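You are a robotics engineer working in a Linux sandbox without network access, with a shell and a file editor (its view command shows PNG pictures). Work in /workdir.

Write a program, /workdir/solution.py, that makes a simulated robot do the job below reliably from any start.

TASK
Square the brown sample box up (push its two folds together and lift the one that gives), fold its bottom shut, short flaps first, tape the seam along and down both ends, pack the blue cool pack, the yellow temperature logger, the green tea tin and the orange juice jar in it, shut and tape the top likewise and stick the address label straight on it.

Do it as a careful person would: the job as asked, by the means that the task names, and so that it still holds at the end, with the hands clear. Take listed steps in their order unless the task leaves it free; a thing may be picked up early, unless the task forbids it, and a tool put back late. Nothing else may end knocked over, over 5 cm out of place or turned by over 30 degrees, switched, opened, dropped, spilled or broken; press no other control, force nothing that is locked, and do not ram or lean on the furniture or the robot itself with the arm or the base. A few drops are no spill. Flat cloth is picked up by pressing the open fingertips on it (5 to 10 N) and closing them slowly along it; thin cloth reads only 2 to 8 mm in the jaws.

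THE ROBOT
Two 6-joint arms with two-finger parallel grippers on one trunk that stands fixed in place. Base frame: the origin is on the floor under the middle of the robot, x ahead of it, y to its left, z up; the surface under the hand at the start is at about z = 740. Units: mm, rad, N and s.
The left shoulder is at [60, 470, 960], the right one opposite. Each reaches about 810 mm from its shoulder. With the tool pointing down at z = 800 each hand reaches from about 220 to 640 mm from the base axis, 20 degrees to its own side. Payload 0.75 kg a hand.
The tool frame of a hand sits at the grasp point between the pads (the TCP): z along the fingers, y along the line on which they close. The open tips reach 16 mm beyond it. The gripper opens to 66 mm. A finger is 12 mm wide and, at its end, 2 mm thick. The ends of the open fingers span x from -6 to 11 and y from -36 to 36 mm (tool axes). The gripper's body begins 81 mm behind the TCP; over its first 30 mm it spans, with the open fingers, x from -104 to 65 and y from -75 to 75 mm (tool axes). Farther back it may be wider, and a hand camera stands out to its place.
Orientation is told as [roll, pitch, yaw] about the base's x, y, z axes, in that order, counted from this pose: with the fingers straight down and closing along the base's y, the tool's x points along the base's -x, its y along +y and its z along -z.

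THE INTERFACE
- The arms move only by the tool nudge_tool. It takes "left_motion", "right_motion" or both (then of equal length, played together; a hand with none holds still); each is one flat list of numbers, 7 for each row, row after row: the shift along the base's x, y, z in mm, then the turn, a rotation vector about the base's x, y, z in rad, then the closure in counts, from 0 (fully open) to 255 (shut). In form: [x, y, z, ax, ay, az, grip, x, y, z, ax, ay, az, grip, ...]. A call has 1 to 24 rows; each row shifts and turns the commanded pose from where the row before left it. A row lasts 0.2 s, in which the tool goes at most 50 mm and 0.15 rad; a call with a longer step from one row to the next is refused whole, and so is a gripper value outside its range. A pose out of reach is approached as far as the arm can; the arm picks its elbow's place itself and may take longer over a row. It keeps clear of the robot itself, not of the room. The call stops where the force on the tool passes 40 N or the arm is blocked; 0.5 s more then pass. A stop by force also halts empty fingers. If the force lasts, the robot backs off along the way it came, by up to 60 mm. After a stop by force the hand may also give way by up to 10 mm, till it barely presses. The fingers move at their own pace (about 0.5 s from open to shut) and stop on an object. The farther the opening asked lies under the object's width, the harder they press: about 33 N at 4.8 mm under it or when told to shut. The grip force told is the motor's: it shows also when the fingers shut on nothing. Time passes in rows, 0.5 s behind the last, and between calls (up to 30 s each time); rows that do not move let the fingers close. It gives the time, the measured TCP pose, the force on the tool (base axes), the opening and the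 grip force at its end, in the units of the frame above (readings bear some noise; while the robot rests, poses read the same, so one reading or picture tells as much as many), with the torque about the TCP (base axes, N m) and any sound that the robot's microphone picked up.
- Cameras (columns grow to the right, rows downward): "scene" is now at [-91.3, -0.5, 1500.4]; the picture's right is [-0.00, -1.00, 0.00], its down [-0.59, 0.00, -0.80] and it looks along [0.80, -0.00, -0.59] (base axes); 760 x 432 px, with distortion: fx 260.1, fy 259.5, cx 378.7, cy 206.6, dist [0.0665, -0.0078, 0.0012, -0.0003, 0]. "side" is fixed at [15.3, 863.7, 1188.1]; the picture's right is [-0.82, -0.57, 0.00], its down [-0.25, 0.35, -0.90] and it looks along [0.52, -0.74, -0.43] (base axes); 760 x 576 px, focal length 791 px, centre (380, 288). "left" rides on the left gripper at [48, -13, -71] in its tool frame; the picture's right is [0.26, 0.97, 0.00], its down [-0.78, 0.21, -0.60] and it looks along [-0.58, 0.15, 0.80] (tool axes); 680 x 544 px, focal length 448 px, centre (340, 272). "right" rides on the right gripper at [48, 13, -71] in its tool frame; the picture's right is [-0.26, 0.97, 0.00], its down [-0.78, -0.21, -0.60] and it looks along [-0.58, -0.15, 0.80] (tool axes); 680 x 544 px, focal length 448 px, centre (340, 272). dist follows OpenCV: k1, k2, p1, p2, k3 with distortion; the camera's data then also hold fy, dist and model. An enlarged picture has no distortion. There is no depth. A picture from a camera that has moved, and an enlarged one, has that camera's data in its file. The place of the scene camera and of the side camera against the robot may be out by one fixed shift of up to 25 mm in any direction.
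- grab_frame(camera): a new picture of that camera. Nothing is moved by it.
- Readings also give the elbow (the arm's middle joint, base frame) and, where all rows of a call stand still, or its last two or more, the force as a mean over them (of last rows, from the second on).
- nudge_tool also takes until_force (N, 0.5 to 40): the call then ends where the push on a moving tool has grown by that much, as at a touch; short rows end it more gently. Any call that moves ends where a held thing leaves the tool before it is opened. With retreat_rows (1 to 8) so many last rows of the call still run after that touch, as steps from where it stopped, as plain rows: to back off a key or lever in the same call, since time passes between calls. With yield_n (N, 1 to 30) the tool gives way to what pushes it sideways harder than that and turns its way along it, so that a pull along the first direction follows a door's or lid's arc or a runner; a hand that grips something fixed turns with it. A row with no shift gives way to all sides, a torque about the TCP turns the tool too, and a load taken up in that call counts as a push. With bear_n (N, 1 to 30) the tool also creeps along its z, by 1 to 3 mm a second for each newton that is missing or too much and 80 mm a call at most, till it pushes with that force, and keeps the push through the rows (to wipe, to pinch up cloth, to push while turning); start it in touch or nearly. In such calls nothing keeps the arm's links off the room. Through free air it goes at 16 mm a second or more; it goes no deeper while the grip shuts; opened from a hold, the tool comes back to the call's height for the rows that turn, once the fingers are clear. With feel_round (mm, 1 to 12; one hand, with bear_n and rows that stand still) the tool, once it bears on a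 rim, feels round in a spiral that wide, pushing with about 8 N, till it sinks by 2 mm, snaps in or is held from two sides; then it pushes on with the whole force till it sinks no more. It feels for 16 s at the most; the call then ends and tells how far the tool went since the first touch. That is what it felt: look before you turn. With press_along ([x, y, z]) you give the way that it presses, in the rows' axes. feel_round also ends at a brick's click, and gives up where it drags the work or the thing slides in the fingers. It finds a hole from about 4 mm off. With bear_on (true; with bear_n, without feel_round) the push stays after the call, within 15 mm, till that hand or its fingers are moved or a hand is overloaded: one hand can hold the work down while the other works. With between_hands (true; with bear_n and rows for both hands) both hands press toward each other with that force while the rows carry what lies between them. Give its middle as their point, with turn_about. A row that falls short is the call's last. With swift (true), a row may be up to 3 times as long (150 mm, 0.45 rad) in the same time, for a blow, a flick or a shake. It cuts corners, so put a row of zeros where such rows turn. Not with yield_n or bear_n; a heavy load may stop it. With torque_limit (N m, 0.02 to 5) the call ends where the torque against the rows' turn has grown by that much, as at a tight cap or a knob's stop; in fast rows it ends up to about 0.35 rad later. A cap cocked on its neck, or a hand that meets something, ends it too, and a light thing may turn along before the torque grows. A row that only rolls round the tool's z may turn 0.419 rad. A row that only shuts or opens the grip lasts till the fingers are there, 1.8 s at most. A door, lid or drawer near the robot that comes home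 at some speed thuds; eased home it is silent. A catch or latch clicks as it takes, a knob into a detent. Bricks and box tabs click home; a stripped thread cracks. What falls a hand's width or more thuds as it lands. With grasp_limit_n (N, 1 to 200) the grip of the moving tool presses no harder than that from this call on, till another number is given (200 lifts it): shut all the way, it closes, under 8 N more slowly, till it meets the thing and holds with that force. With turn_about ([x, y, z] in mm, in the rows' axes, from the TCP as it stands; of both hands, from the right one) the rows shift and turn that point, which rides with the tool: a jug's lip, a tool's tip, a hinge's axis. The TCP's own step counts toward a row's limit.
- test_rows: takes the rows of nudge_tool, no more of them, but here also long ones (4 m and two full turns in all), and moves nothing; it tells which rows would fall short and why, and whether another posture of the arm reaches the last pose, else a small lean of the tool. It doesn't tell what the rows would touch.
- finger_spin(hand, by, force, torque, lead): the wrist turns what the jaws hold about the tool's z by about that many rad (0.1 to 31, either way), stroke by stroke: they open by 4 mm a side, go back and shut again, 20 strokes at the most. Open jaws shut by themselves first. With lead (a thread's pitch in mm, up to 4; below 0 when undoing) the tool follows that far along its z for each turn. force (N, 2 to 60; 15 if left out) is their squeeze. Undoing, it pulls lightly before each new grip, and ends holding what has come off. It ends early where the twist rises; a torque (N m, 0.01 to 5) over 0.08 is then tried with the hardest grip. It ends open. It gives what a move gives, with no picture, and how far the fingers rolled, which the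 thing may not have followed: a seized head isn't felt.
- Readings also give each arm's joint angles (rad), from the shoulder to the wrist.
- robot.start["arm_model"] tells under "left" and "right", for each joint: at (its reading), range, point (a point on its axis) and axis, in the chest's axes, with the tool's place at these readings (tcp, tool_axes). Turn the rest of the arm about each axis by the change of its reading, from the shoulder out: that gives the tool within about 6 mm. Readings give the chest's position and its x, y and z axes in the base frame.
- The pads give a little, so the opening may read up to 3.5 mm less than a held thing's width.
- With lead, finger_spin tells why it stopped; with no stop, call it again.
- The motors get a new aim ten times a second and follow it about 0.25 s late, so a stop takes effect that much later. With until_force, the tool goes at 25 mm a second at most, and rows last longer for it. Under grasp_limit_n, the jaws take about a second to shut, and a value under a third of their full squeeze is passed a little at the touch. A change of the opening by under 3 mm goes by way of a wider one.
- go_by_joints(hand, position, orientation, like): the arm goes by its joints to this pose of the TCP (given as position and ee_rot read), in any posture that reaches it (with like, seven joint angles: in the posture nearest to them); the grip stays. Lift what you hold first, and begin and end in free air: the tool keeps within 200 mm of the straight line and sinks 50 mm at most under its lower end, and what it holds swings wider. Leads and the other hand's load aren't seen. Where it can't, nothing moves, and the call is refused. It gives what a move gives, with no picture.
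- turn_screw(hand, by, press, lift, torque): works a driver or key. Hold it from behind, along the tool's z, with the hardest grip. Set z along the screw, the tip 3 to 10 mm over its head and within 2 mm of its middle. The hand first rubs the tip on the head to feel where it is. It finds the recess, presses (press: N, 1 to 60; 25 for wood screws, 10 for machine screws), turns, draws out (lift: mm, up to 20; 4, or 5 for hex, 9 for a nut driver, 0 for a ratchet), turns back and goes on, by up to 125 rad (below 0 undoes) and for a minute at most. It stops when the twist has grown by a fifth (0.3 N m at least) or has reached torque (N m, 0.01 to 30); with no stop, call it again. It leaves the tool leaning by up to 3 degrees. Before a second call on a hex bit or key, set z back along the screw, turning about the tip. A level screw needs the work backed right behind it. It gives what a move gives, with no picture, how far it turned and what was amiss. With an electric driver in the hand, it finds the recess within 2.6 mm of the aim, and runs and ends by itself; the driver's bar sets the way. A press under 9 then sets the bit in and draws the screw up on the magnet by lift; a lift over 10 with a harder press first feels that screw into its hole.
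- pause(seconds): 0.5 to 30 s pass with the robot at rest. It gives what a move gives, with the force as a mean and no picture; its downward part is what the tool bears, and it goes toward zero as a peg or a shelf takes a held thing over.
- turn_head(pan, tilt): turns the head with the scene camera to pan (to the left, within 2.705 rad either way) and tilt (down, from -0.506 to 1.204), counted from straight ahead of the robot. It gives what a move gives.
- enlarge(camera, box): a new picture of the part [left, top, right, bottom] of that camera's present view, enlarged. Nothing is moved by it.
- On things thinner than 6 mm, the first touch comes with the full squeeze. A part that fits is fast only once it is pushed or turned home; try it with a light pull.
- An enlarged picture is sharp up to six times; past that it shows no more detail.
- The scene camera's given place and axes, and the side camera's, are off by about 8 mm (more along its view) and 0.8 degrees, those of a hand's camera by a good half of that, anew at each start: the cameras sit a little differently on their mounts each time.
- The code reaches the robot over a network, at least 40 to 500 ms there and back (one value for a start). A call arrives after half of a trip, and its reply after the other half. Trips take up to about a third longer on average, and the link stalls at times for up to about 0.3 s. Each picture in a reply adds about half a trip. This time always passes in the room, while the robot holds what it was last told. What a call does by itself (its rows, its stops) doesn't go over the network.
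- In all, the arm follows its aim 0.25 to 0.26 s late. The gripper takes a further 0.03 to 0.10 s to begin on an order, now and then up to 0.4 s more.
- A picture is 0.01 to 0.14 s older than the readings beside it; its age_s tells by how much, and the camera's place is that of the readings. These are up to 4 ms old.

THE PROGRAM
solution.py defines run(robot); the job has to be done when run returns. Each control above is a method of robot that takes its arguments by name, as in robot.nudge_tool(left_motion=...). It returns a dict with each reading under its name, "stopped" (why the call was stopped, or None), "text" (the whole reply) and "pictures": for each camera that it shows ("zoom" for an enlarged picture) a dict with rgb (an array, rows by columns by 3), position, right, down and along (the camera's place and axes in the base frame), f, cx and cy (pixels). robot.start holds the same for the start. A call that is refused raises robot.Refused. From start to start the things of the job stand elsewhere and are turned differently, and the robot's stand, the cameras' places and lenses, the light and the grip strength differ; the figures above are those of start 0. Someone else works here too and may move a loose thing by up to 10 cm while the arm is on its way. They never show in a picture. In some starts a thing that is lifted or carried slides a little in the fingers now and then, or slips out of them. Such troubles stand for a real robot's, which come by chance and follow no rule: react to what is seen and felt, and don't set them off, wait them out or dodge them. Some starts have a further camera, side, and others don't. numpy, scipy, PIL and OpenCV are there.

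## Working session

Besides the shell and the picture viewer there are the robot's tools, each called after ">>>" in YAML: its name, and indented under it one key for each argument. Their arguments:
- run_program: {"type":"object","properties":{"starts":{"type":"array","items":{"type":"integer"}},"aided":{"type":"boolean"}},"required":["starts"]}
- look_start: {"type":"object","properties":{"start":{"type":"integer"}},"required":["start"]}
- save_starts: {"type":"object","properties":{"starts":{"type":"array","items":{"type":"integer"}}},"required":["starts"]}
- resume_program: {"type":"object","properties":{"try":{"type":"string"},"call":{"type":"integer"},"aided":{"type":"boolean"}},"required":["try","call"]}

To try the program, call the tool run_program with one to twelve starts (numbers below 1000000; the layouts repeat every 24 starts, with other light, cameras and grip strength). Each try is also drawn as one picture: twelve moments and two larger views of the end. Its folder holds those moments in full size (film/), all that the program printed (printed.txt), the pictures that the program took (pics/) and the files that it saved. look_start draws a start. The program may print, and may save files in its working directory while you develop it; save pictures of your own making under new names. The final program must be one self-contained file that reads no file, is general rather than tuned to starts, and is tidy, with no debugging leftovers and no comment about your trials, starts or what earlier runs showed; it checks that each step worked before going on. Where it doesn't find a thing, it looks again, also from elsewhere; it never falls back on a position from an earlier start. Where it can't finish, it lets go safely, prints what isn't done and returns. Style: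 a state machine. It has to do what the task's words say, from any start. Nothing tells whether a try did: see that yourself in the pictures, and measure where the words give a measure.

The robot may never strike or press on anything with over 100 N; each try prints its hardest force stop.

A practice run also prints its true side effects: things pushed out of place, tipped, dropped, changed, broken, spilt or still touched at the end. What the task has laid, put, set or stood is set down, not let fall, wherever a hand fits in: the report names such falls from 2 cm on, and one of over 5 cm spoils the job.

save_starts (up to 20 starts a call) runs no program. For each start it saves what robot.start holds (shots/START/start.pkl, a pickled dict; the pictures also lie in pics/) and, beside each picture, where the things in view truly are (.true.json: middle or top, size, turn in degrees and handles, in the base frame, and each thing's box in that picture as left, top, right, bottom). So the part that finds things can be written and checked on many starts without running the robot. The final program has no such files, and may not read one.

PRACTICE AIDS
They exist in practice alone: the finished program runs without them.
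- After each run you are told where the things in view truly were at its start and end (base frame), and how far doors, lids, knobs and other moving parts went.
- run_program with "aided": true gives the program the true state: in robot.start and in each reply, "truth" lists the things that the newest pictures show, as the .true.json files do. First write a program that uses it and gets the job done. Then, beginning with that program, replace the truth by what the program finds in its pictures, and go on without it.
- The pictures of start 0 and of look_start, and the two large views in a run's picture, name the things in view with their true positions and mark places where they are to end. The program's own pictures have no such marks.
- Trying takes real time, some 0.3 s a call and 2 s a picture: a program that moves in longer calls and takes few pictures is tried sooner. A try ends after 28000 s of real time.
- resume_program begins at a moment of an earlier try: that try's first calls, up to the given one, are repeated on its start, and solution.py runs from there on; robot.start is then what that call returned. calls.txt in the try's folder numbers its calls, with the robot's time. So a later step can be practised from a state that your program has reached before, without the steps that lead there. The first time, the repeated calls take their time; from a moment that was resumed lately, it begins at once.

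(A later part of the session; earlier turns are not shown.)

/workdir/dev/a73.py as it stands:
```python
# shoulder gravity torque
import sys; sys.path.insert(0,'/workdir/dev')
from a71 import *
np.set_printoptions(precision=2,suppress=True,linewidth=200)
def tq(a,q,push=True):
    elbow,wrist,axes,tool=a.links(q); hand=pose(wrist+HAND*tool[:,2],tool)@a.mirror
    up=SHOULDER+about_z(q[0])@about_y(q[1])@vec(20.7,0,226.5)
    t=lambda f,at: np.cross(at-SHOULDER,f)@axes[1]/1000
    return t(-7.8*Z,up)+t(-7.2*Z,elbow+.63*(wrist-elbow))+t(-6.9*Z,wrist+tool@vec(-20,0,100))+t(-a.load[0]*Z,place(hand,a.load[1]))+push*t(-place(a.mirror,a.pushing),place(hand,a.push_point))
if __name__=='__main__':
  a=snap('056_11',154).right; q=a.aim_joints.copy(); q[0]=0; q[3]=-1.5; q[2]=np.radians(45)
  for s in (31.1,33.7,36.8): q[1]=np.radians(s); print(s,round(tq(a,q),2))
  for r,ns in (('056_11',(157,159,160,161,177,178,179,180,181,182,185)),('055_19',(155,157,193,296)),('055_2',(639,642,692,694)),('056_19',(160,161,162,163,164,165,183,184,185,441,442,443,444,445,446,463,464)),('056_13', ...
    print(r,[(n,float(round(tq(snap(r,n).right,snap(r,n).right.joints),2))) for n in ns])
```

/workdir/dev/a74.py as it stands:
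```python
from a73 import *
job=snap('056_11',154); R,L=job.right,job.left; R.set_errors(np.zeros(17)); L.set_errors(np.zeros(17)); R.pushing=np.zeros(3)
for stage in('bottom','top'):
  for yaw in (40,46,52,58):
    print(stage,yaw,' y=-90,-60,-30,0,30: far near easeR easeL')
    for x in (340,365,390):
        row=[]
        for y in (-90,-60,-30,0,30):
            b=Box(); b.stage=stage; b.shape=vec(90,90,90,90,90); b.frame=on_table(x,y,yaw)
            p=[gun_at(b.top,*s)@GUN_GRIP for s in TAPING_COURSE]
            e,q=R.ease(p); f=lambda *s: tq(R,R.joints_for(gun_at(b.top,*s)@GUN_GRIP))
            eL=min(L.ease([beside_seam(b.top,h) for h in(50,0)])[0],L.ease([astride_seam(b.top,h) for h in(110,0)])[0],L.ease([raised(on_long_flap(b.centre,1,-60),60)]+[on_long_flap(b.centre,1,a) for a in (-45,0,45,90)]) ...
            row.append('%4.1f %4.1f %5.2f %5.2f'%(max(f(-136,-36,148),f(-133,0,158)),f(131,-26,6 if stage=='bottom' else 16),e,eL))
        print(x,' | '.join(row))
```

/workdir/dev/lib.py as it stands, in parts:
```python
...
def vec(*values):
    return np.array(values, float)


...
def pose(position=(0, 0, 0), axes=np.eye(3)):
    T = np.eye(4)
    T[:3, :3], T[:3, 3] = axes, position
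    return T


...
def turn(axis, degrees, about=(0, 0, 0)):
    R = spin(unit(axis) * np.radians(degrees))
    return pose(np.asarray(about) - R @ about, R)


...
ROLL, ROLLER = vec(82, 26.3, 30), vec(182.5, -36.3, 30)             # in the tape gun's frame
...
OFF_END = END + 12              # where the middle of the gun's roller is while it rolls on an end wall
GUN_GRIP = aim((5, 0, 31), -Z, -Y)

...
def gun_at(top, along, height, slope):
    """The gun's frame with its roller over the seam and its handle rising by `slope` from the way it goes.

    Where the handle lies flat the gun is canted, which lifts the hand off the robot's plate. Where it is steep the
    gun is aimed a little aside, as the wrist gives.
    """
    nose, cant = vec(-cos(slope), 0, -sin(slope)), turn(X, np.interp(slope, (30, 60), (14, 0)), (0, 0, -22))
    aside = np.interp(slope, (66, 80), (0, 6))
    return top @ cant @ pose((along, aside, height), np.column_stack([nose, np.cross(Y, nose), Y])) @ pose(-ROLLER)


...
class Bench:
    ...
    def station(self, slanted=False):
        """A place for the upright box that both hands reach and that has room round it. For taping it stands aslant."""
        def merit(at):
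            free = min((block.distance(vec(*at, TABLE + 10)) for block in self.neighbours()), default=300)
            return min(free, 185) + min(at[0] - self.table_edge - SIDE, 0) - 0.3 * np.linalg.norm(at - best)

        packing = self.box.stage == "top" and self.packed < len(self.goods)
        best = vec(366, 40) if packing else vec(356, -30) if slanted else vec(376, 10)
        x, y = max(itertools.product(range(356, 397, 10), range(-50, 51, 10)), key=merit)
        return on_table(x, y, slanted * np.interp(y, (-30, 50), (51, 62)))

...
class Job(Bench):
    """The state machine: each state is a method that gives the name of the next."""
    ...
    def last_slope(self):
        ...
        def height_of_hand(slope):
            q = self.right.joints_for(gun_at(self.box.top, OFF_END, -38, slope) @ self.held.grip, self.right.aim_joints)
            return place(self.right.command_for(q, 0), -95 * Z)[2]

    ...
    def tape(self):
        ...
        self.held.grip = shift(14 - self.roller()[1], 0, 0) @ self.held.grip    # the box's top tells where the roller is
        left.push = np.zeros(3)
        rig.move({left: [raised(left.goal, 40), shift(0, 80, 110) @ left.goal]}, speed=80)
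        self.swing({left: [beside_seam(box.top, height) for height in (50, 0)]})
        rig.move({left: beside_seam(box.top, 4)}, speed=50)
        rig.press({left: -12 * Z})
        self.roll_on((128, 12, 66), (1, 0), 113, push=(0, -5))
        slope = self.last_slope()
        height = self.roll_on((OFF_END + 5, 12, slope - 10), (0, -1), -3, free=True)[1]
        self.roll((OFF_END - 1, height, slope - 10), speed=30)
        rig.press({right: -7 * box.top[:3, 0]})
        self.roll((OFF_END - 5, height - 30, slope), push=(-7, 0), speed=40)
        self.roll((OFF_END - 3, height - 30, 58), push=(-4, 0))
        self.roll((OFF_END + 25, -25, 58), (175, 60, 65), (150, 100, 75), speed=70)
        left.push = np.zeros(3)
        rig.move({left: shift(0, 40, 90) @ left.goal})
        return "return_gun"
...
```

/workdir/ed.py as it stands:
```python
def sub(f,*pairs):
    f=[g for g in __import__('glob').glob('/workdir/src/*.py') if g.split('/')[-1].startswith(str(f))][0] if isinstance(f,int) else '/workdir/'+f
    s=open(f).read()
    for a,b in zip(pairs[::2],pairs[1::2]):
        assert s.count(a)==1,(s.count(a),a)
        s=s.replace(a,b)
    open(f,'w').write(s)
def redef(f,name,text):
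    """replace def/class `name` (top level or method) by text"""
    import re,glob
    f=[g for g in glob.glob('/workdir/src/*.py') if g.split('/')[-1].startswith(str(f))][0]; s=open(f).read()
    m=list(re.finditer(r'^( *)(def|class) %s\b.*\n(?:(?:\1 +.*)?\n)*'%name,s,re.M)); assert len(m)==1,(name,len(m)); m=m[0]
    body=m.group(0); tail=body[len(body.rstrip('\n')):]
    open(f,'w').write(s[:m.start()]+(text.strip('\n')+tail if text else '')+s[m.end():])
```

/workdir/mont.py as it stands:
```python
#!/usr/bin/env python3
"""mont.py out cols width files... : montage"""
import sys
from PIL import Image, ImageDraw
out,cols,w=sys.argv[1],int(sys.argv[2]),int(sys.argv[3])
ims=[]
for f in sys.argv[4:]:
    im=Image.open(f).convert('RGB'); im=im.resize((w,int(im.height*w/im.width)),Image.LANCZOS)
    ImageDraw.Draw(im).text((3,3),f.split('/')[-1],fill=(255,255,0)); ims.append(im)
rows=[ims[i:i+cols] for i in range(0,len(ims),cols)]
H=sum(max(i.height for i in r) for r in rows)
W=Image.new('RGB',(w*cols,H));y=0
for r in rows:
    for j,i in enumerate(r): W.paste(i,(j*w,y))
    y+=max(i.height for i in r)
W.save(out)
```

View /workdir/v/m.png

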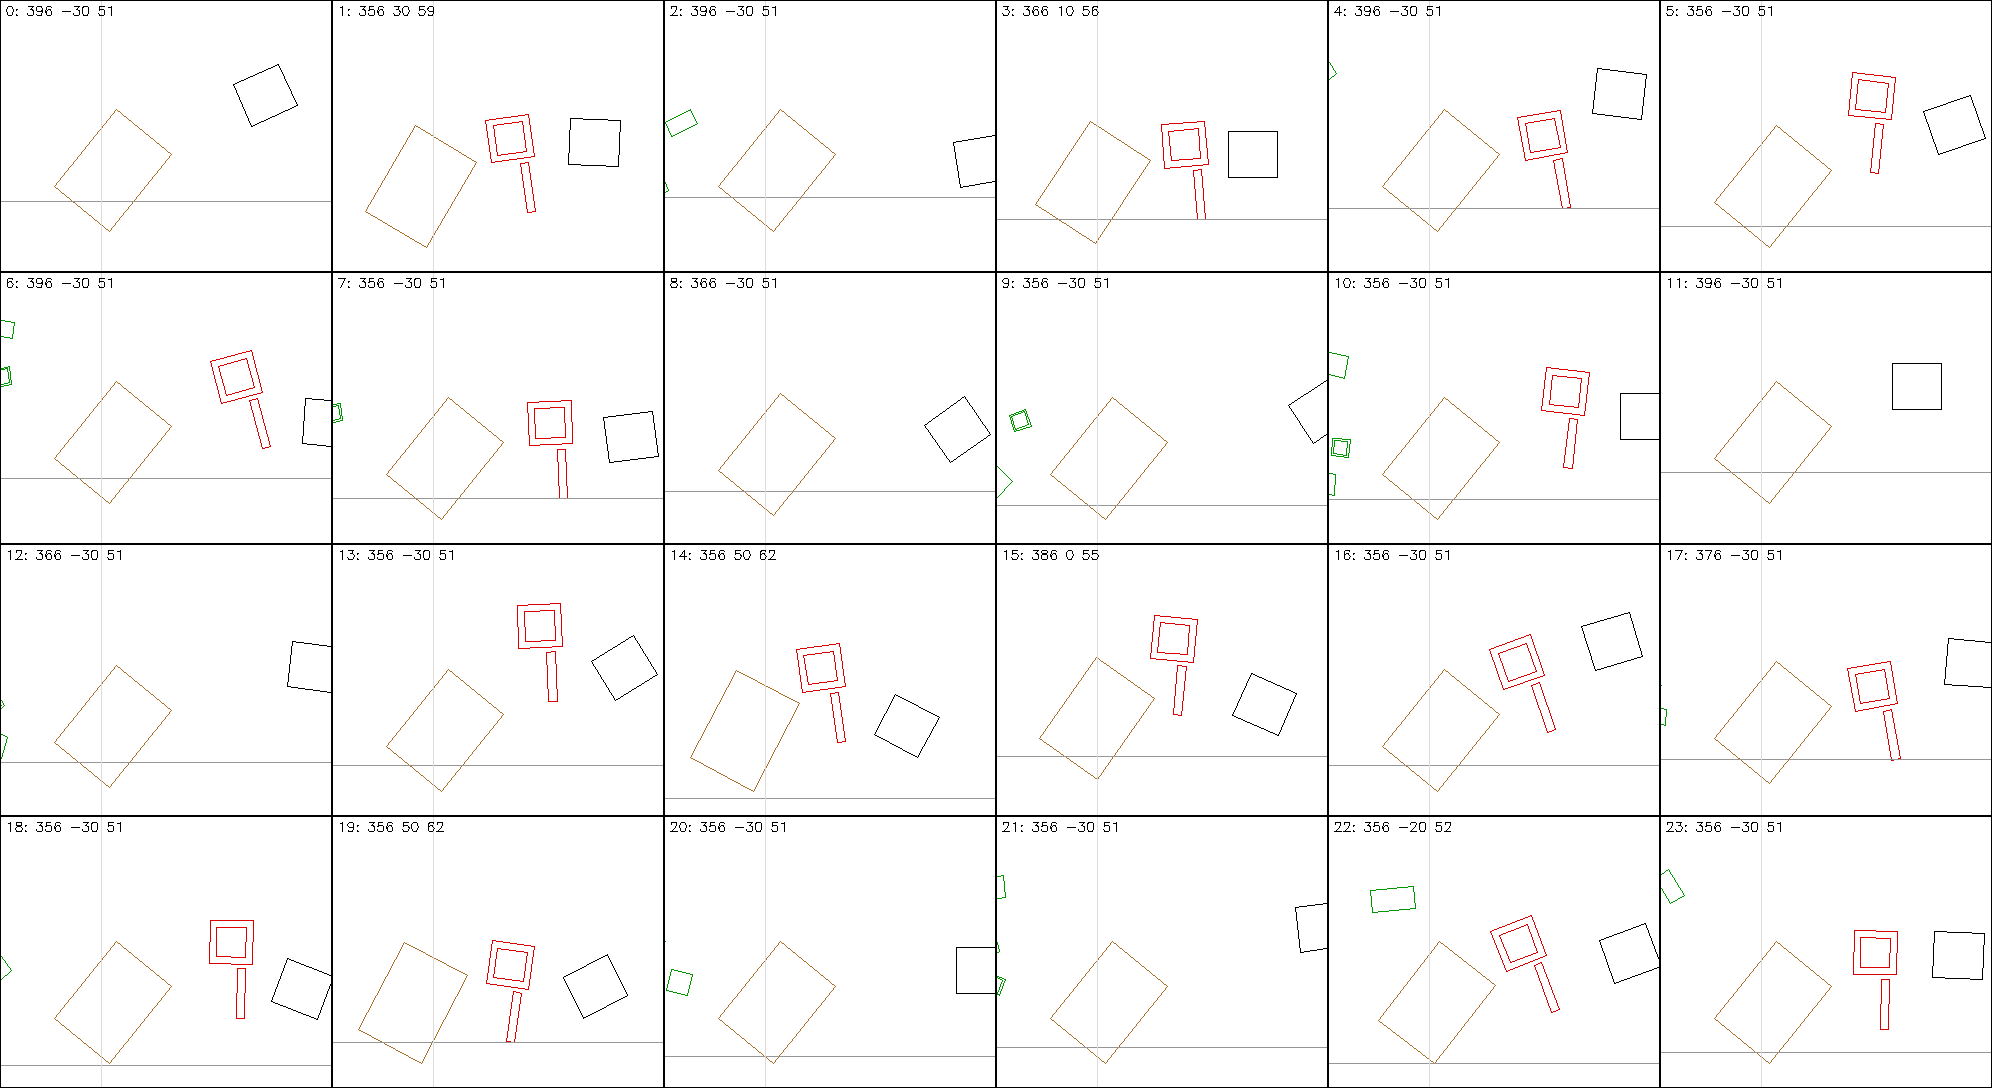

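```bash
cd /workdir && python3 - <<'E'
from ed import *
sub(55,'''    Where the handle lies flat the gun is canted, which lifts the hand off the robot's plate. Where it is steep the
    gun is aimed a little aside, as the wrist gives.
''','''    Where the handle lies flat it veers toward the shoulder, which cannot lift the gun at full stretch, and the gun is
    canted to keep the hand off the robot's plate. Where it is steep the gun is aimed a little aside, as the wrist gives.
''','''    aside = np.interp(slope, (66, 80), (0, 6))
    return top @ cant @ pose((along, aside, height), np.column_stack([nose, np.cross(Y, nose), Y])) @ pose(-ROLLER)''',
'''    aside, veer = np.interp(slope, (66, 80), (0, 6)), turn(Y, np.interp(slope, (30, 60, 110, 135), (VEER, 0, 0, VEER)))
    return top @ cant @ pose((along, aside, height), np.column_stack([nose, np.cross(Y, nose), Y])) @ veer @ pose(-ROLLER)''',
"GUN_GRIP = aim","VEER = 10\nGUN_GRIP = aim")
E
cat > dev/x1.py <<'E'
STOP='check_tape'
def start_hook(job): job.state='check_gun'
E
./b dev/job.py dev/x1.py; cd dev; python3 a74.py | grep -A3 -E "(bottom|top) 5"; cd ..; grep -H "== tape" runs/056_start{19,14,11}/notes.txt
```

```text
bottom 52  y=-90,-60,-30,0,30: far near easeR easeL
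340  8.3  8.4  0.29  0.22 |  8.4  9.1  0.29  0.22 |  8.6  9.7  0.29  0.22 |  8.8 10.4  0.29  0.23 |  9.1 11.0  0.29  0.23
365  8.7  8.4  0.29  0.21 |  8.9  9.1  0.29  0.22 |  9.1  9.7  0.29  0.22 |  9.3 10.4  0.29  0.22 |  9.5 11.0  0.28  0.22
390  9.2  8.5  0.29 -0.12 |  9.4  9.1  0.29  0.21 |  9.5  9.7  0.30  0.22 |  9.7 10.4  0.29  0.22 |  9.9 11.0  0.27  0.22
bottom 58  y=-90,-60,-30,0,30: far near easeR easeL
340  8.9  7.8  0.29  0.22 |  9.0  8.4  0.29  0.23 |  9.2  9.1  0.29  0.23 |  9.5  9.7  0.29  0.23 |  9.7 10.3  0.29  0.23
365  9.4  7.8  0.29  0.22 |  9.5  8.4  0.29  0.22 |  9.7  9.0  0.30  0.22 |  9.9  9.7  0.29  0.23 | 10.2 10.3  0.28  0.23
390  9.9  7.8  0.29  0.22 | 10.0  8.4  0.29  0.22 | 10.2  9.1  0.29  0.22 | 10.4  9.7  0.29  0.22 | 10.6 10.3  0.27  0.22
--
top 52  y=-90,-60,-30,0,30: far near easeR easeL
340  8.7  8.7  0.28  0.23 |  8.9  9.3  0.28  0.23 |  9.1  9.9  0.28  0.23 |  9.3 10.5  0.28  0.23 |  9.5 11.1  0.28  0.23
365  9.2  8.7  0.28  0.22 |  9.3  9.3  0.29  0.23 |  9.5  9.9  0.28  0.23 |  9.7 10.5  0.28  0.23 |  9.9 11.1  0.28  0.23
390  9.6  8.8  0.29  0.14 |  9.8  9.4  0.29  0.22 |  9.9 10.0  0.29  0.22 | 10.1 10.6  0.29  0.23 | 10.3 11.2  0.28  0.23
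top 58  y=-90,-60,-30,0,30: far near easeR easeL
340  9.3  8.1  0.29  0.23 |  9.5  8.7  0.29  0.23 |  9.6  9.3  0.29  0.23 |  9.9  9.9  0.29  0.24 | 10.1 10.5  0.28  0.23
365  9.8  8.1  0.29  0.23 |  9.9  8.7  0.29  0.23 | 10.1  9.3  0.28  0.23 | 10.3  9.9  0.27  0.23 | 10.5 10.5  0.25  0.23
390 10.2  8.2  0.25  0.22 | 10.3  8.8  0.24  0.23 | 10.5  9.4  0.23  0.23 | 10.7 10.0  0.22  0.23 | 10.9 10.6  0.20  0.23
runs/056_start19/notes.txt:== tape bottom call 162 t 365 cpu 25
runs/056_start19/notes.txt:== tape top call 439 t 984 cpu 42
runs/056_start14/notes.txt:== tape bottom call 157 t 316 cpu 23
runs/056_start14/notes.txt:== tape top call 415 t 834 cpu 36
runs/056_start11/notes.txt:== tape bottom call 154 t 344 cpu 23
```

>>> resume_program:
  try: "056_start11"
  call: 154
  aided: true

```text
start 11: the program ran to its end; ended at 453 s after 43 calls; force stops 0; side effects: none; picture: runs/059_start11/film.png
truly, at the start (base frame, mm): brown sample box middle [515.0, 170.0, 742.0], turned -90.0 degrees; blue cool pack middle [514.0, 537.0, 752.0], turned 71.0 degrees; brown sample box inside top [470.0, 170.0, 828.0], turned -90.0 degrees; yellow temperature logger middle [685.0, 375.0, 750.0], turned 176.0 degrees; green tea tin middle [347.0, 464.0, 760.0], turned 50.0 degrees; orange juice jar middle [407.0, 548.0, 770.0], turned 35.0 degrees; address label middle [510.0, -390.0, 815.0], turned -90.0 degrees; brown sample box back bottom flap middle [421.0, 0.0, 752.0], turned to 0.0 degrees (shut 90.0, open 0.0); brown sample box right bottom flap middle [425.0, -35.0, 745.0], turned to -0.0 degrees (shut 90.0, open 0.0); brown sample box front bottom flap middle [421.0, 170.0, 742.0], turned to 0.0 degrees (shut 90.0, open 0.0);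 brown sample box left bottom flap middle [425.0, 205.0, 749.0], turned to 0.0 degrees (shut 90.0, open 0.0); brown sample box back wall middle [515.0, 0.0, 752.0], turned to 178.0 degrees (shut 90.0, open 0.0); brown sample box left wall middle [515.0, 205.0, 749.0], turned to 2.0 degrees (shut 90.0, open 0.0); brown sample box back top flap middle [609.0, 0.0, 752.0], turned to 0.0 degrees (shut 90.0, open 0.0); brown sample box left top flap middle [605.0, 205.0, 749.0], turned to 0.0 degrees (shut 90.0, open 0.0); brown sample box front top flap middle [609.0, 170.0, 742.0], turned to 0.0 degrees (shut 90.0, open 0.0)
truly, at the end (base frame, mm): brown sample box middle [339.0, -86.0, 876.0], turned -40.0 degrees; blue cool pack middle [514.0, 537.0, 752.0], turned 71.0 degrees; brown sample box inside top [395.0, -19.0, 921.0], turned -40.0 degrees; yellow temperature logger middle [685.0, 375.0, 750.0], turned 176.0 degrees; green tea tin middle [347.0, 464.0, 760.0], turned 50.0 degrees; orange juice jar middle [407.0, 548.0, 770.0], turned 35.0 degrees; address label middle [510.0, -390.0, 815.0], turned -90.0 degrees; label feeder middle [536.0, -390.0, 777.0], turned -90.0 degrees
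truly, parts that move: brown sample box back bottom flap turns from 90 (shut) to 0 (open) degrees: 0 at the start, 0 to 90.4 on the way, 90.3 at the end; brown sample box right bottom flap turns from 90 (shut) to 0 (open) degrees: -0 at the start, -0 to 92.8 on the way, 90 at the end; brown sample box front bottom flap turns from 90 (shut) to 0 (open) degrees: 0 at the start, 0 to 90.4 on the way, 90.2 at the end; brown sample box left bottom flap turns from 90 (shut) to 0 (open) degrees: 0 at the start, 0 to 92.8 on the way, 90 at the end; brown sample box back wall turns from 90 (shut) to 0 (open) degrees: 178 at the start, 89.8 to 178 on the way, 89.8 at the end; brown sample box left wall turns from 90 (shut) to 0 (open) degrees: 2 at the start, 2 to 90.2 on the way, 90.2 at the end; brown sample box back top flap turns from 90 (shut) to 0 (open) degrees: 0 at the start, 0 to 1.4 on the way, 1 at the end; brown sample box left top flap turns from 90 (shut) to 0 (open) degrees: 0 at the start, 0 to 0 on the way, 0 at the end
ended in check_tape bottom call 197
real 92 cpu 3
```

>>> resume_program:
  try: "056_start19"
  call: 439
  aided: true

```text
start 19: the program ran to its end; ended at 1100 s after 47 calls; force stops 0; side effects: none; picture: runs/060_start19/film.png
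truly, at the start (base frame, mm): brown sample box middle [486.0, 202.0, 742.0], turned -93.0 degrees; blue cool pack middle [469.0, 426.0, 752.0], turned 12.0 degrees; brown sample box inside top [441.0, 204.0, 828.0], turned -93.0 degrees; yellow temperature logger middle [431.0, 553.0, 750.0], turned -42.0 degrees; green tea tin middle [322.0, 418.0, 760.0], turned -174.0 degrees; orange juice jar middle [327.0, 545.0, 770.0], turned 144.0 degrees; address label middle [373.0, -418.0, 815.0], turned -63.0 degrees; brown sample box back bottom flap middle [383.0, 37.0, 752.0], turned to 0.0 degrees (shut 90.0, open 0.0); brown sample box right bottom flap middle [385.0, 1.0, 745.0], turned to -0.0 degrees (shut 90.0, open 0.0); brown sample box back wall middle [477.0, 32.0, 752.0], turned to 178.0 degrees (shut 90.0, open 0.0); brown sample box front bottom flap middle [392.0, 206.0, 742.0], turned to 0.0 degrees (shut 90.0, open 0.0); brown sample box left bottom flap middle [398.0, 241.0, 749.0], turned to 0.0 degrees (shut 90.0, open 0.0); red tape gun middle [411.0, -199.0, 769.0], turned -8.0 degrees; brown sample box left wall middle [488.0, 237.0, 749.0], turned to 2.0 degrees (shut 90.0, open 0.0); brown sample box back top flap middle [571.0, 27.0, 752.0], turned to 0.0 degrees (shut 90.0, open 0.0); brown sample box front top flap middle [579.0, 197.0, 742.0], turned to 0.0 degrees (shut 90.0, open 0.0)
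truly, at the end (base frame, mm): brown sample box middle [404.0, 139.0, 792.0], turned -26.0 degrees; blue cool pack middle [365.0, 54.0, 759.0], turned -26.0 degrees; brown sample box inside top [365.0, 61.0, 748.0], turned -26.0 degrees; yellow temperature logger middle [366.0, 48.0, 781.0], turned 151.0 degrees; green tea tin middle [392.0, 112.0, 763.0], turned -43.0 degrees; orange juice jar middle [338.0, 4.0, 774.0], turned -115.0 degrees; address label middle [373.0, -418.0, 815.0], turned -63.0 degrees; label feeder middle [396.0, -406.0, 777.0], turned -63.0 degrees; red tape gun middle [410.0, -203.0, 769.0], turned -8.0 degrees
truly, parts that move: brown sample box back bottom flap turns from 90 (shut) to 0 (open) degrees: 0 at the start, 0 to 90.4 on the way, 90 at the end; brown sample box right bottom flap turns from 90 (shut) to 0 (open) degrees: -0 at the start, -0 to 158.5 on the way, 89.8 at the end; brown sample box back wall turns from 90 (shut) to 0 (open) degrees: 178 at the start, 45 to 178 on the way, 90.6 at the end; brown sample box front bottom flap turns from 90 (shut) to 0 (open) degrees: 0 at the start, 0 to 90.4 on the way, 90 at the end; brown sample box left bottom flap turns from 90 (shut) to 0 (open) degrees: 0 at the start, 0 to 159 on the way, 89.8 at the end; brown sample box left wall turns from 90 (shut) to 0 (open) degrees: 2 at the start, 2 to 135 on the way, 89.4 at the end; brown sample box back top flap turns from 90 (shut) to 0 (open) degrees: 0 at the start, -71.7 to 90.4 on the way, 90.2 at the end; brown sample box front top flap turns from 90 (shut) to 0 (open) degrees: 0 at the start, -72.5 to 90.4 on the way, 90.3 at the end
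ended in check_tape top call 486
real 112 cpu 3
```

```bash
cd /workdir && python3 dev/a60.py 059 | ./f; python3 dev/a60.py 060 | ./f; python3 dev/a60.py 056 | ./f | grep -A4 start19; grep -E "roll|press r" runs/060_start19/notes.txt | ./f;  grep -E "roll|press r" runs/059_start11/notes.txt | ./f | tail -8
```

```text
 443 roll [-160 -36 148] -> [-158.3 6 -28.7] w 21.8 q4 -1.07
 446 roll [-135.7 -36 148] -> [-141.7 5.6 -45.1] w 21.8 q4 -1.08
 447 press r 7N off [4.9 -1.9 -7.7] F [13.2 -2 -8.6]
 448 roll [-132.7 0 158] (7, 0) -> [-136 5.9 -15.9] w 23.0 q4 -1.04
 449 roll [-132.7 24.7 158] (7, 0) -> [-135.6 6 11.2] w 23.1 q4 -1.01
 450 roll [-135.7 28 105] -> [-136.1 6.8 18.1] w 21.6 q4 -0.73
 451 roll [-103 28 88] -> [-102 4.5 20.4] w 21.6 q4 -0.66
 452 roll [-103 12 85] (0, -5) -> [-104.2 2.2 16] w 21.6 q4 -0.71
 453 roll [-70 12 85] (1, -5) -> [-69.5 3 16.3] w 21.6 q4 -0.69
 454 roll [-15 12 80] (1, -5) -> [-13.1 2.3 15.9] w 21.6 q4 -0.68
 461 roll [128 12 66] (0, -5) -> [122 -2.3 12.3] w 21.6 q4 -0.74
 462 roll [140.7 12 11] -> [143.7 -7.8 6.4] w 21.6 q4 -0.62
 463 roll [140.7 -0.4 11] -> [143.3 -5.1 -2.4] w 21.6 q4 -0.62
 464 roll [140.7 -4 11] -> [142.2 -4.3 -4.1] w 21.6 q4 -0.63
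 465 roll [134.7 -4 11] -> [139.4 -6.4 -4.8] w 21.6 q4 -0.62
 466 press r 7N off [7.1 3.6 9.7] F [-6.6 11.3 -4.5]
 467 roll [130.7 -34 21] (-7, 0) -> [131.1 -12.3 3.7] w 21.7 q4 -0.67
 468 roll [132.7 -34 58] (-4, 0) -> [105 -14.1 -2] w 23.2 q4 -0.81
 469 roll [150 100 75] -> [147 3.5 92.5] w 22.0 q4 -0.51
 168 roll [-15 12 80] (1, -5) -> [-10.5 6.1 14.6] w 21.9 q4 -0.22
 175 roll [128 12 66] (0, -5) -> [137 3.9 -2.6] w 21.9 q4 -0.64
 177 roll [140.7 12 -4] -> [139.6 -7.9 14.1] w 24.7 q4 -0.80
 178 roll [134.7 12 -4] -> [136.8 -10.3 10.3] w 24.7 q4 -0.78
 179 press r 7N off [1.7 1.9 -1.6] F [-5.2 13.3 -6.5]
 180 roll [130.7 -18 6] (-7, 0) -> [129 -5.4 -21.2] w 24.7 q4 -0.77
 181 roll [132.7 -18 58] (-4, 0) -> [113.8 -5.8 -20.3] w 24.7 q4 -0.70
 182 roll [150 100 75] -> [145.9 1.6 95.7] w 23.6 q4 -0.58Traceback (most recent call last):
  File "/workdir/dev/a60.py", line 18, in <module>
    ims+=[0*ims[0]]*(-len(ims)%min(len(ims),16)); cv2.imwrite('/workdir/v/m.png',np.vstack([np.hstack(ims[i:i+16]) for i in range(0,len(ims),16)])[...,::-1])
            ~~~^^^
IndexError: list index out of range
Traceback (most recent call last):
  File "/workdir/dev/a60.py", line 18, in <module>
    ims+=[0*ims[0]]*(-len(ims)%min(len(ims),16)); cv2.imwrite('/workdir/v/m.png',np.vstack([np.hstack(ims[i:i+16]) for i in range(0,len(ims),16)])[...,::-1])
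            ~~~^^^
IndexError: list index out of range
```

```bash
cd /workdir && awk '/== tape top/{p=1} p' runs/056_start19/notes.txt | grep -E "roll|press r" | tail -8 | ./f; echo; grep held runs/060_start19/notes.txt runs/059_start11/notes.txt | ./f; echo; ./gp 060_19 460 469 | ./f; echo; ./gp 059_11 174 182 | ./f; ls runs/060_start19/views runs/059_start11/views; cat gp | head -30
```

```text
 459 roll [140.7 12 11] -> [144.1 -6.1 5.4] w 22.0 q4 -0.68
 460 roll [140.7 0.6 11] -> [143.5 -5.7 -0.5] w 22.0 q4 -0.68
 461 roll [140.7 -4.9 11] -> [143.5 -3.5 -6] w 22.0 q4 -0.67
 462 roll [134.7 -4.9 11] -> [139.2 -7.5 -7.6] w 22.0 q4 -0.65
 463 press r 7N off [-1.5 4.6 -2.1] F [-8.5 7.5 -5.2]
 464 roll [130.7 -34.9 21] (-7, 0) -> [129.2 0.8 -43.1] w 22.7 q4 -0.64
 465 roll [132.7 -34.9 58] (-4, 0) -> [129.5 -1.5 -44.5] w 22.7 q4 -0.79
 466 roll [150 100 75] -> [144.2 3.5 89.6] w 22.6 q4 -0.51

runs/060_start19/notes.txt: 441 held tape gun q 1.00 [-0.9 0.3 -0.5 -0 0.7 -0] w 21.8 true off [-0.7 0.7 2.4] [-0.2 0.7 3.6] tilt 97
runs/059_start11/notes.txt: 156 held tape gun q 1.00 [-0.5 -0.1 -0.1 -0 0.3 -0] w 22.1 true off [-0.1 1.1 2.6] [0.2 1.8 2.5] tilt 103

461 grip [5 27] pitch -1 yaw 1 tilt 91 read [122 -2 12] true [119 3 13] w 21.6 rip, rip
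462 grip [4 28] pitch -1 yaw 1 tilt 79 read [144 -8 6] true [141 -4 10] w 21.6 
463 grip [4 28] pitch -0 yaw 1 tilt 78 read [143 -5 -2] true [141 -1 1] w 21.6 
464 grip [4 28] pitch -1 yaw 1 tilt 78 read [142 -4 -4] true [140 -1 -2] w 21.6 
465 grip [5 28] pitch -1 yaw 1 tilt 78 read [139 -6 -5] true [138 -4 -2] w 21.6 
466 grip [5 29] pitch -1 yaw 1 tilt 78 read [130 -11 5] true [129 -8 7] w 21.6 rip
467 grip [5 29] pitch -1 yaw 1 tilt 82 read [131 -12 4] true [129 -10 8] w 21.7 
468 grip [5 28] pitch -1 yaw 9 tilt 92 read [105 -14 -2] true [80 -9 14] w 23.2 
469 grip [4 28] pitch -1 yaw -1 tilt 90 read [147 3 92] true [151 7 92] w 22.0 rip

175 grip [-1 25] pitch -8 yaw -0 tilt 88 read [137 4 -3] true [136 12 -1] w 21.9 rip, rip
177 grip [-5 24] pitch -7 yaw -12 tilt 79 read [140 -8 14] true [143 12 -17] w 24.7 
178 grip [-5 24] pitch -7 yaw -11 tilt 78 read [137 -10 10] true [140 9 -20] w 24.7 
179 grip [-5 24] pitch -6 yaw -12 tilt 78 read [135 -11 9] true [138 11 -21] w 24.7 rip
180 grip [-4 24] pitch -7 yaw -12 tilt 79 read [129 -5 -21] true [139 13 -51] w 24.7 rip
181 grip [-4 24] pitch -7 yaw -12 tilt 88 read [114 -6 -20] true [147 5 -33] w 24.7 
182 grip [-4 24] pitch -10 yaw -8 tilt 91 read [146 2 96] true [168 2 93] w 23.6 snap
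runs/059_start11/views:
0156_head.pkl
0156_head.png
0195_head.pkl
0195_head.png
0196_head.pkl
0196_head.png

runs/060_start19/views:
0441_head.pkl
0441_head.png
0484_head.pkl
0484_head.png
0485_head.pkl
0485_head.png
#!/usr/bin/env python3
# gp run_start first last : true gun in hand / roller over the box
import sys,pickle,glob
sys.path.insert(0,'/workdir/dev')
import lib
from lib import *
r=glob.glob('/workdir/runs/'+sys.argv[1].replace('_','_start'))[0]
class U(pickle.Unpickler):
    def persistent_load(s,n): return getattr(lib,n)
S={d['n']:d for d in U(open(r+'/snaps.pkl','rb')).load()}
for n,name,k,rep,pics in pickle.load(open(r+'/log.pkl','rb')):
    if int(sys.argv[2])<=n<=int(sys.argv[3]) and n in S:
        d=S[n]; T={t['name']:t for t in rep.get('truth',[])}
        if 'red tape gun' not in T: continue
        t=T['red tape gun']; a=Arm.__new__(Arm); a.__dict__.update(d['arms'][1]); g=d['state']['gauge']; top=d['state']['box'].top
        G=a.now@inverse(GUN_GRIP); c,h=place(inverse(G)@g,[t['centre'],t['handles'][0]]); c0,h0=ROLL+(-36.8,-10,-1),ROLL+(-130.6,-26.6,-1); H=d['state'].get('held'); G2=a.now@inverse(H.grip) if H else G
        v,v0=c-h,c0-h0; pitch=np.degrees(np.arctan2(v[2],v[0])); yaw=heading(v)-heading(v0)
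        F=G@pose(h)@turn(Y,-pitch)@turn(Z,yaw)@pose(-h0)
        print(n,'grip',place(inverse(F),a.now[:3,3]).round()[::2],'pitch %.0f yaw %.0f'%(pitch,yaw),'tilt',t['tilt'],'read',place(inverse(top)@G2,ROLLER).round(),'true',place(inverse(top)@F,ROLLER).round(),'w',a.width,rep.get('heard') or '')
```

```bash
cd /workdir && python3 - <<'E'
from ed import *
sub(60,"(0, -1), -3, free=True)[1]","(0, -1), -9, free=True)[1]","OFF_END, -38, slope)","OFF_END, -42, slope)",
"np.interp(y, (-30, 50), (51, 62))","np.interp(y, (-50, 50), (54, 63))","vec(356, -30) if slanted","vec(356, -40) if slanted")
sub(55,"VEER = 10","VEER = 9")
E
cat > dev/x1.py <<'E'
_ct=Job.check_tape
def _c(s):
    try: _ct(s)
    except Trouble as e: print('TAPE',e)
    return 'done'
_c.__name__='check_tape'; Job.check_tape=_c
def start_hook(job): job.state='check_gun'
E
./b dev/job.py dev/x1.py; grep -h snap runs/056_start*/notes.txt -B1 | grep -v "^--" | ./f | cut -c1-60 | paste - - | head -20
```

```text
 248 roll [130.7 -18 6] (-7, 0) -> [128.5 -6.5 -21.2] w 23.7	 ! 249 ['heard: snap']
 494 roll [130.7 -24.4 18] (-7, 0) -> [128.5 -1.7 -26.8] w 2	 ! 495 ['heard: snap']
 181 roll [130.7 -34.3 6] (-7, 0) -> [132.6 -1.5 -36] w 21.5	 ! 182 ['heard: rip, snap']
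 436 roll [130.7 -22.2 19] (-7, 0) -> [127.6 -2.8 -25.1] w 2	 ! 437 ['heard: snap']
 199 roll [130.7 -18 6] (-7, 0) -> [128.9 -4.6 -24.8] w 21.8	 ! 200 ['heard: rip, snap']
 476 roll [130.7 -35.2 21] (-7, 0) -> [129.1 1.1 -38.7] w 22	 ! 477 ['heard: snap, rip, snap']
 180 roll [130.7 -18 6] (-7, 0) -> [127.7 -4.7 -19.7] w 24.1	 ! 181 ['heard: snap']
 443 press r 7N off [5.8 1.8 -4] F [-5.6 10.3 -6.7]	 ! 444 ['heard: rip, snap, rip']
 445 roll [132.7 -34.6 58] (-4, 0) -> [115.8 -4 -37.7] w 24.	 ! 446 ['heard: snap']
 185 roll [130.7 -18 6] (-7, 0) -> [130.3 -6 -21.2] w 23.5 q	 ! 186 ['heard: snap']
 444 press r 7N off [2.7 -0.7 -11.2] F [10.6 -1.5 -8.2]	 ! 445 ['heard: snap, rip']
 464 roll [130.7 -34.9 21] (-7, 0) -> [129.2 0.8 -43.1] w 22	 ! 465 ['heard: snap, rip, snap']
 174 roll [132.7 -18 58] (-4, 0) -> [112.5 -3.2 -19.7] w 24.	 ! 175 ['heard: snap']
 493 roll [132.7 -23.3 58] (-4, 0) -> [117.9 -0.1 -31] w 23.	 ! 494 ['heard: snap']
 176 roll [130.7 -18 6] (-7, 0) -> [128.9 -4.5 -20.5] w 23.5	 ! 177 ['heard: snap']
 450 roll [130.7 -32.8 20] (-7, 0) -> [129.5 -0.9 -36.3] w 2	 ! 451 ['heard: snap, rip, snap']
```

>>> resume_program:
  try: "056_start19"
  call: 439
  aided: true

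```text
start 19: the program ran to its end; ended at 1114 s after 54 calls; force stops 0; side effects: none; picture: runs/061_start19/film.png
truly, at the start (base frame, mm): brown sample box middle [486.0, 202.0, 742.0], turned -93.0 degrees; blue cool pack middle [469.0, 426.0, 752.0], turned 12.0 degrees; brown sample box inside top [441.0, 204.0, 828.0], turned -93.0 degrees; yellow temperature logger middle [431.0, 553.0, 750.0], turned -42.0 degrees; green tea tin middle [322.0, 418.0, 760.0], turned -174.0 degrees; orange juice jar middle [327.0, 545.0, 770.0], turned 144.0 degrees; address label middle [373.0, -418.0, 815.0], turned -63.0 degrees; brown sample box back bottom flap middle [383.0, 37.0, 752.0], turned to 0.0 degrees (shut 90.0, open 0.0); brown sample box right bottom flap middle [385.0, 1.0, 745.0], turned to -0.0 degrees (shut 90.0, open 0.0); brown sample box back wall middle [477.0, 32.0, 752.0], turned to 178.0 degrees (shut 90.0, open 0.0); brown sample box front bottom flap middle [392.0, 206.0, 742.0], turned to 0.0 degrees (shut 90.0, open 0.0); brown sample box left bottom flap middle [398.0, 241.0, 749.0], turned to 0.0 degrees (shut 90.0, open 0.0); red tape gun middle [411.0, -199.0, 769.0], turned -8.0 degrees; brown sample box left wall middle [488.0, 237.0, 749.0], turned to 2.0 degrees (shut 90.0, open 0.0); brown sample box back top flap middle [571.0, 27.0, 752.0], turned to 0.0 degrees (shut 90.0, open 0.0); brown sample box front top flap middle [579.0, 197.0, 742.0], turned to 0.0 degrees (shut 90.0, open 0.0)
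truly, at the end (base frame, mm): brown sample box middle [403.0, 139.0, 792.0], turned -26.0 degrees; yellow temperature logger middle [366.0, 48.0, 781.0], turned 151.0 degrees; address label middle [373.0, -418.0, 815.0], turned -63.0 degrees; label feeder middle [396.0, -406.0, 777.0], turned -63.0 degrees; red tape gun middle [410.0, -202.0, 769.0], turned -7.0 degrees
truly, parts that move: brown sample box back bottom flap turns from 90 (shut) to 0 (open) degrees: 0 at the start, 0 to 0 on the way, 0 at the end; brown sample box right bottom flap turns from 90 (shut) to 0 (open) degrees: -0 at the start, -0 to 89.8 on the way, 89.8 at the end; brown sample box back wall turns from 90 (shut) to 0 (open) degrees: 178 at the start, 90.6 to 178 on the way, 90.6 at the end; brown sample box front bottom flap turns from 90 (shut) to 0 (open) degrees: 0 at the start, 0 to 90.1 on the way, 90 at the end; brown sample box left bottom flap turns from 90 (shut) to 0 (open) degrees: 0 at the start, 0 to 0 on the way, 0 at the end; brown sample box left wall turns from 90 (shut) to 0 (open) degrees: 2 at the start, 2 to 89.4 on the way, 89.4 at the end; brown sample box back top flap turns from 90 (shut) to 0 (open) degrees: 0 at the start, 0 to 90.4 on the way, 90.1 at the end; brown sample box front top flap turns from 90 (shut) to 0 (open) degrees: 0 at the start, 0 to 90.4 on the way, 90.2 at the end
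ended in done top call 493
real 121 cpu 3
```

```bash
cd /workdir && grep -E "  M|  T" runs/061_start19/notes.txt | ./f; ./gp 061_19 443 472 | ./f
```

```text
 M 487 strip [9 9 9 9 9 9 9 9 9 9 9 9]
 M 487 strip [8 9 9]
 M 489 strip [9 9 9 9 9 9 9 9 9 9 9 9]
 M 489 strip [8 9 9]
 M 491 tape [5 7 8]
443 grip [6 28] pitch -2 yaw 0 tilt 96 read [-159 7 -30] true [-159 9 -31] w 21.8 
444 grip [6 28] pitch -2 yaw 0 tilt 96 read [-160 6 -33] true [-160 8 -36] w 21.8 
445 grip [7 28] pitch -1 yaw 1 tilt 96 read [-160 5 -36] true [-160 10 -38] w 21.8 
446 grip [6 28] pitch -2 yaw 0 tilt 95 read [-142 5 -45] true [-142 8 -46] w 21.8 
447 grip [6 28] pitch -2 yaw 1 tilt 95 read [-141 5 -43] true [-141 7 -47] w 21.9 rip
448 grip [7 28] pitch -3 yaw 8 tilt 94 read [-136 7 -16] true [-142 7 -40] w 23.2 
449 grip [6 27] pitch -3 yaw 8 tilt 94 read [-136 6 14] true [-141 5 -9] w 23.2 rip
450 grip [5 27] pitch -4 yaw 1 tilt 92 read [-135 6 18] true [-138 3 15] w 21.8 
451 grip [6 27] pitch -5 yaw 1 tilt 92 read [-100 6 20] true [-105 1 19] w 21.8 
452 grip [6 26] pitch -3 yaw 1 tilt 92 read [-102 2 16] true [-107 3 15] w 21.8 rip
453 grip [6 27] pitch -3 yaw 0 tilt 92 read [-67 4 16] true [-69 3 15] w 21.8 rip
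454 grip [6 27] pitch -3 yaw 0 tilt 92 read [-12 3 16] true [-13 5 15] w 21.8 rip, rip
455 grip [6 27] pitch -3 yaw 0 tilt 92 read [-11 4 14] true [-13 6 15] w 21.8 
457 grip [6 27] pitch -3 yaw 1 tilt 92 read [-10 5 14] true [-13 6 15] w 21.8 
458 grip [6 27] pitch -3 yaw 1 tilt 92 read [-10 5 14] true [-13 6 15] w 21.8 
459 grip [6 27] pitch -3 yaw 0 tilt 92 read [-9 5 14] true [-11 7 15] w 21.8 
461 grip [5 28] pitch -2 yaw 1 tilt 90 read [138 0 3] true [135 4 4] w 21.9 rip, rip
462 grip [5 28] pitch -0 yaw -0 tilt 79 read [146 -7 5] true [146 0 5] w 21.9 
463 grip [5 28] pitch -0 yaw -1 tilt 79 read [143 -4 -6] true [143 4 -6] w 21.9 
464 grip [5 28] pitch -1 yaw -0 tilt 79 read [143 -3 -12] true [143 4 -12] w 21.9 
465 grip [5 28] pitch -1 yaw -1 tilt 78 read [140 -4 -16] true [140 3 -17] w 21.9 rip
466 grip [5 28] pitch 0 yaw -1 tilt 78 read [139 -5 -16] true [139 5 -18] w 22.0 
467 grip [5 28] pitch -0 yaw -6 tilt 79 read [128 2 -47] true [139 15 -60] w 22.9 rip, snap, rip
468 grip [6 28] pitch -0 yaw -6 tilt 89 read [127 -3 -44] true [143 6 -49] w 22.8 snap
469 grip [7 27] pitch -2 yaw -6 tilt 90 read [146 4 93] true [164 8 94] w 22.7 
470 grip [6 27] pitch -2 yaw -5 tilt 90 read [146 4 93] true [161 8 93] w 22.4 
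471 grip [5 27] pitch -2 yaw -5 tilt 90 read [146 4 93] true [161 8 93] w 22.4 
472 grip [5 28] pitch -2 yaw -5 tilt 73 read [-285 253 -20] true [-276 261 -32] w 22.4 
```

```bash
cd /workdir && ls runs/061_start19/views/*.png; python3 mont.py v/m.png 2 760 runs/061_start19/views/0489_head.png runs/061_start19/views/0491_right.png
```

```text
runs/061_start19/views/0441_head.png
runs/061_start19/views/0484_head.png
runs/061_start19/views/0485_head.png
runs/061_start19/views/0487_head.png
runs/061_start19/views/0488_head.png
runs/061_start19/views/0489_head.png
runs/061_start19/views/0491_right.png
```

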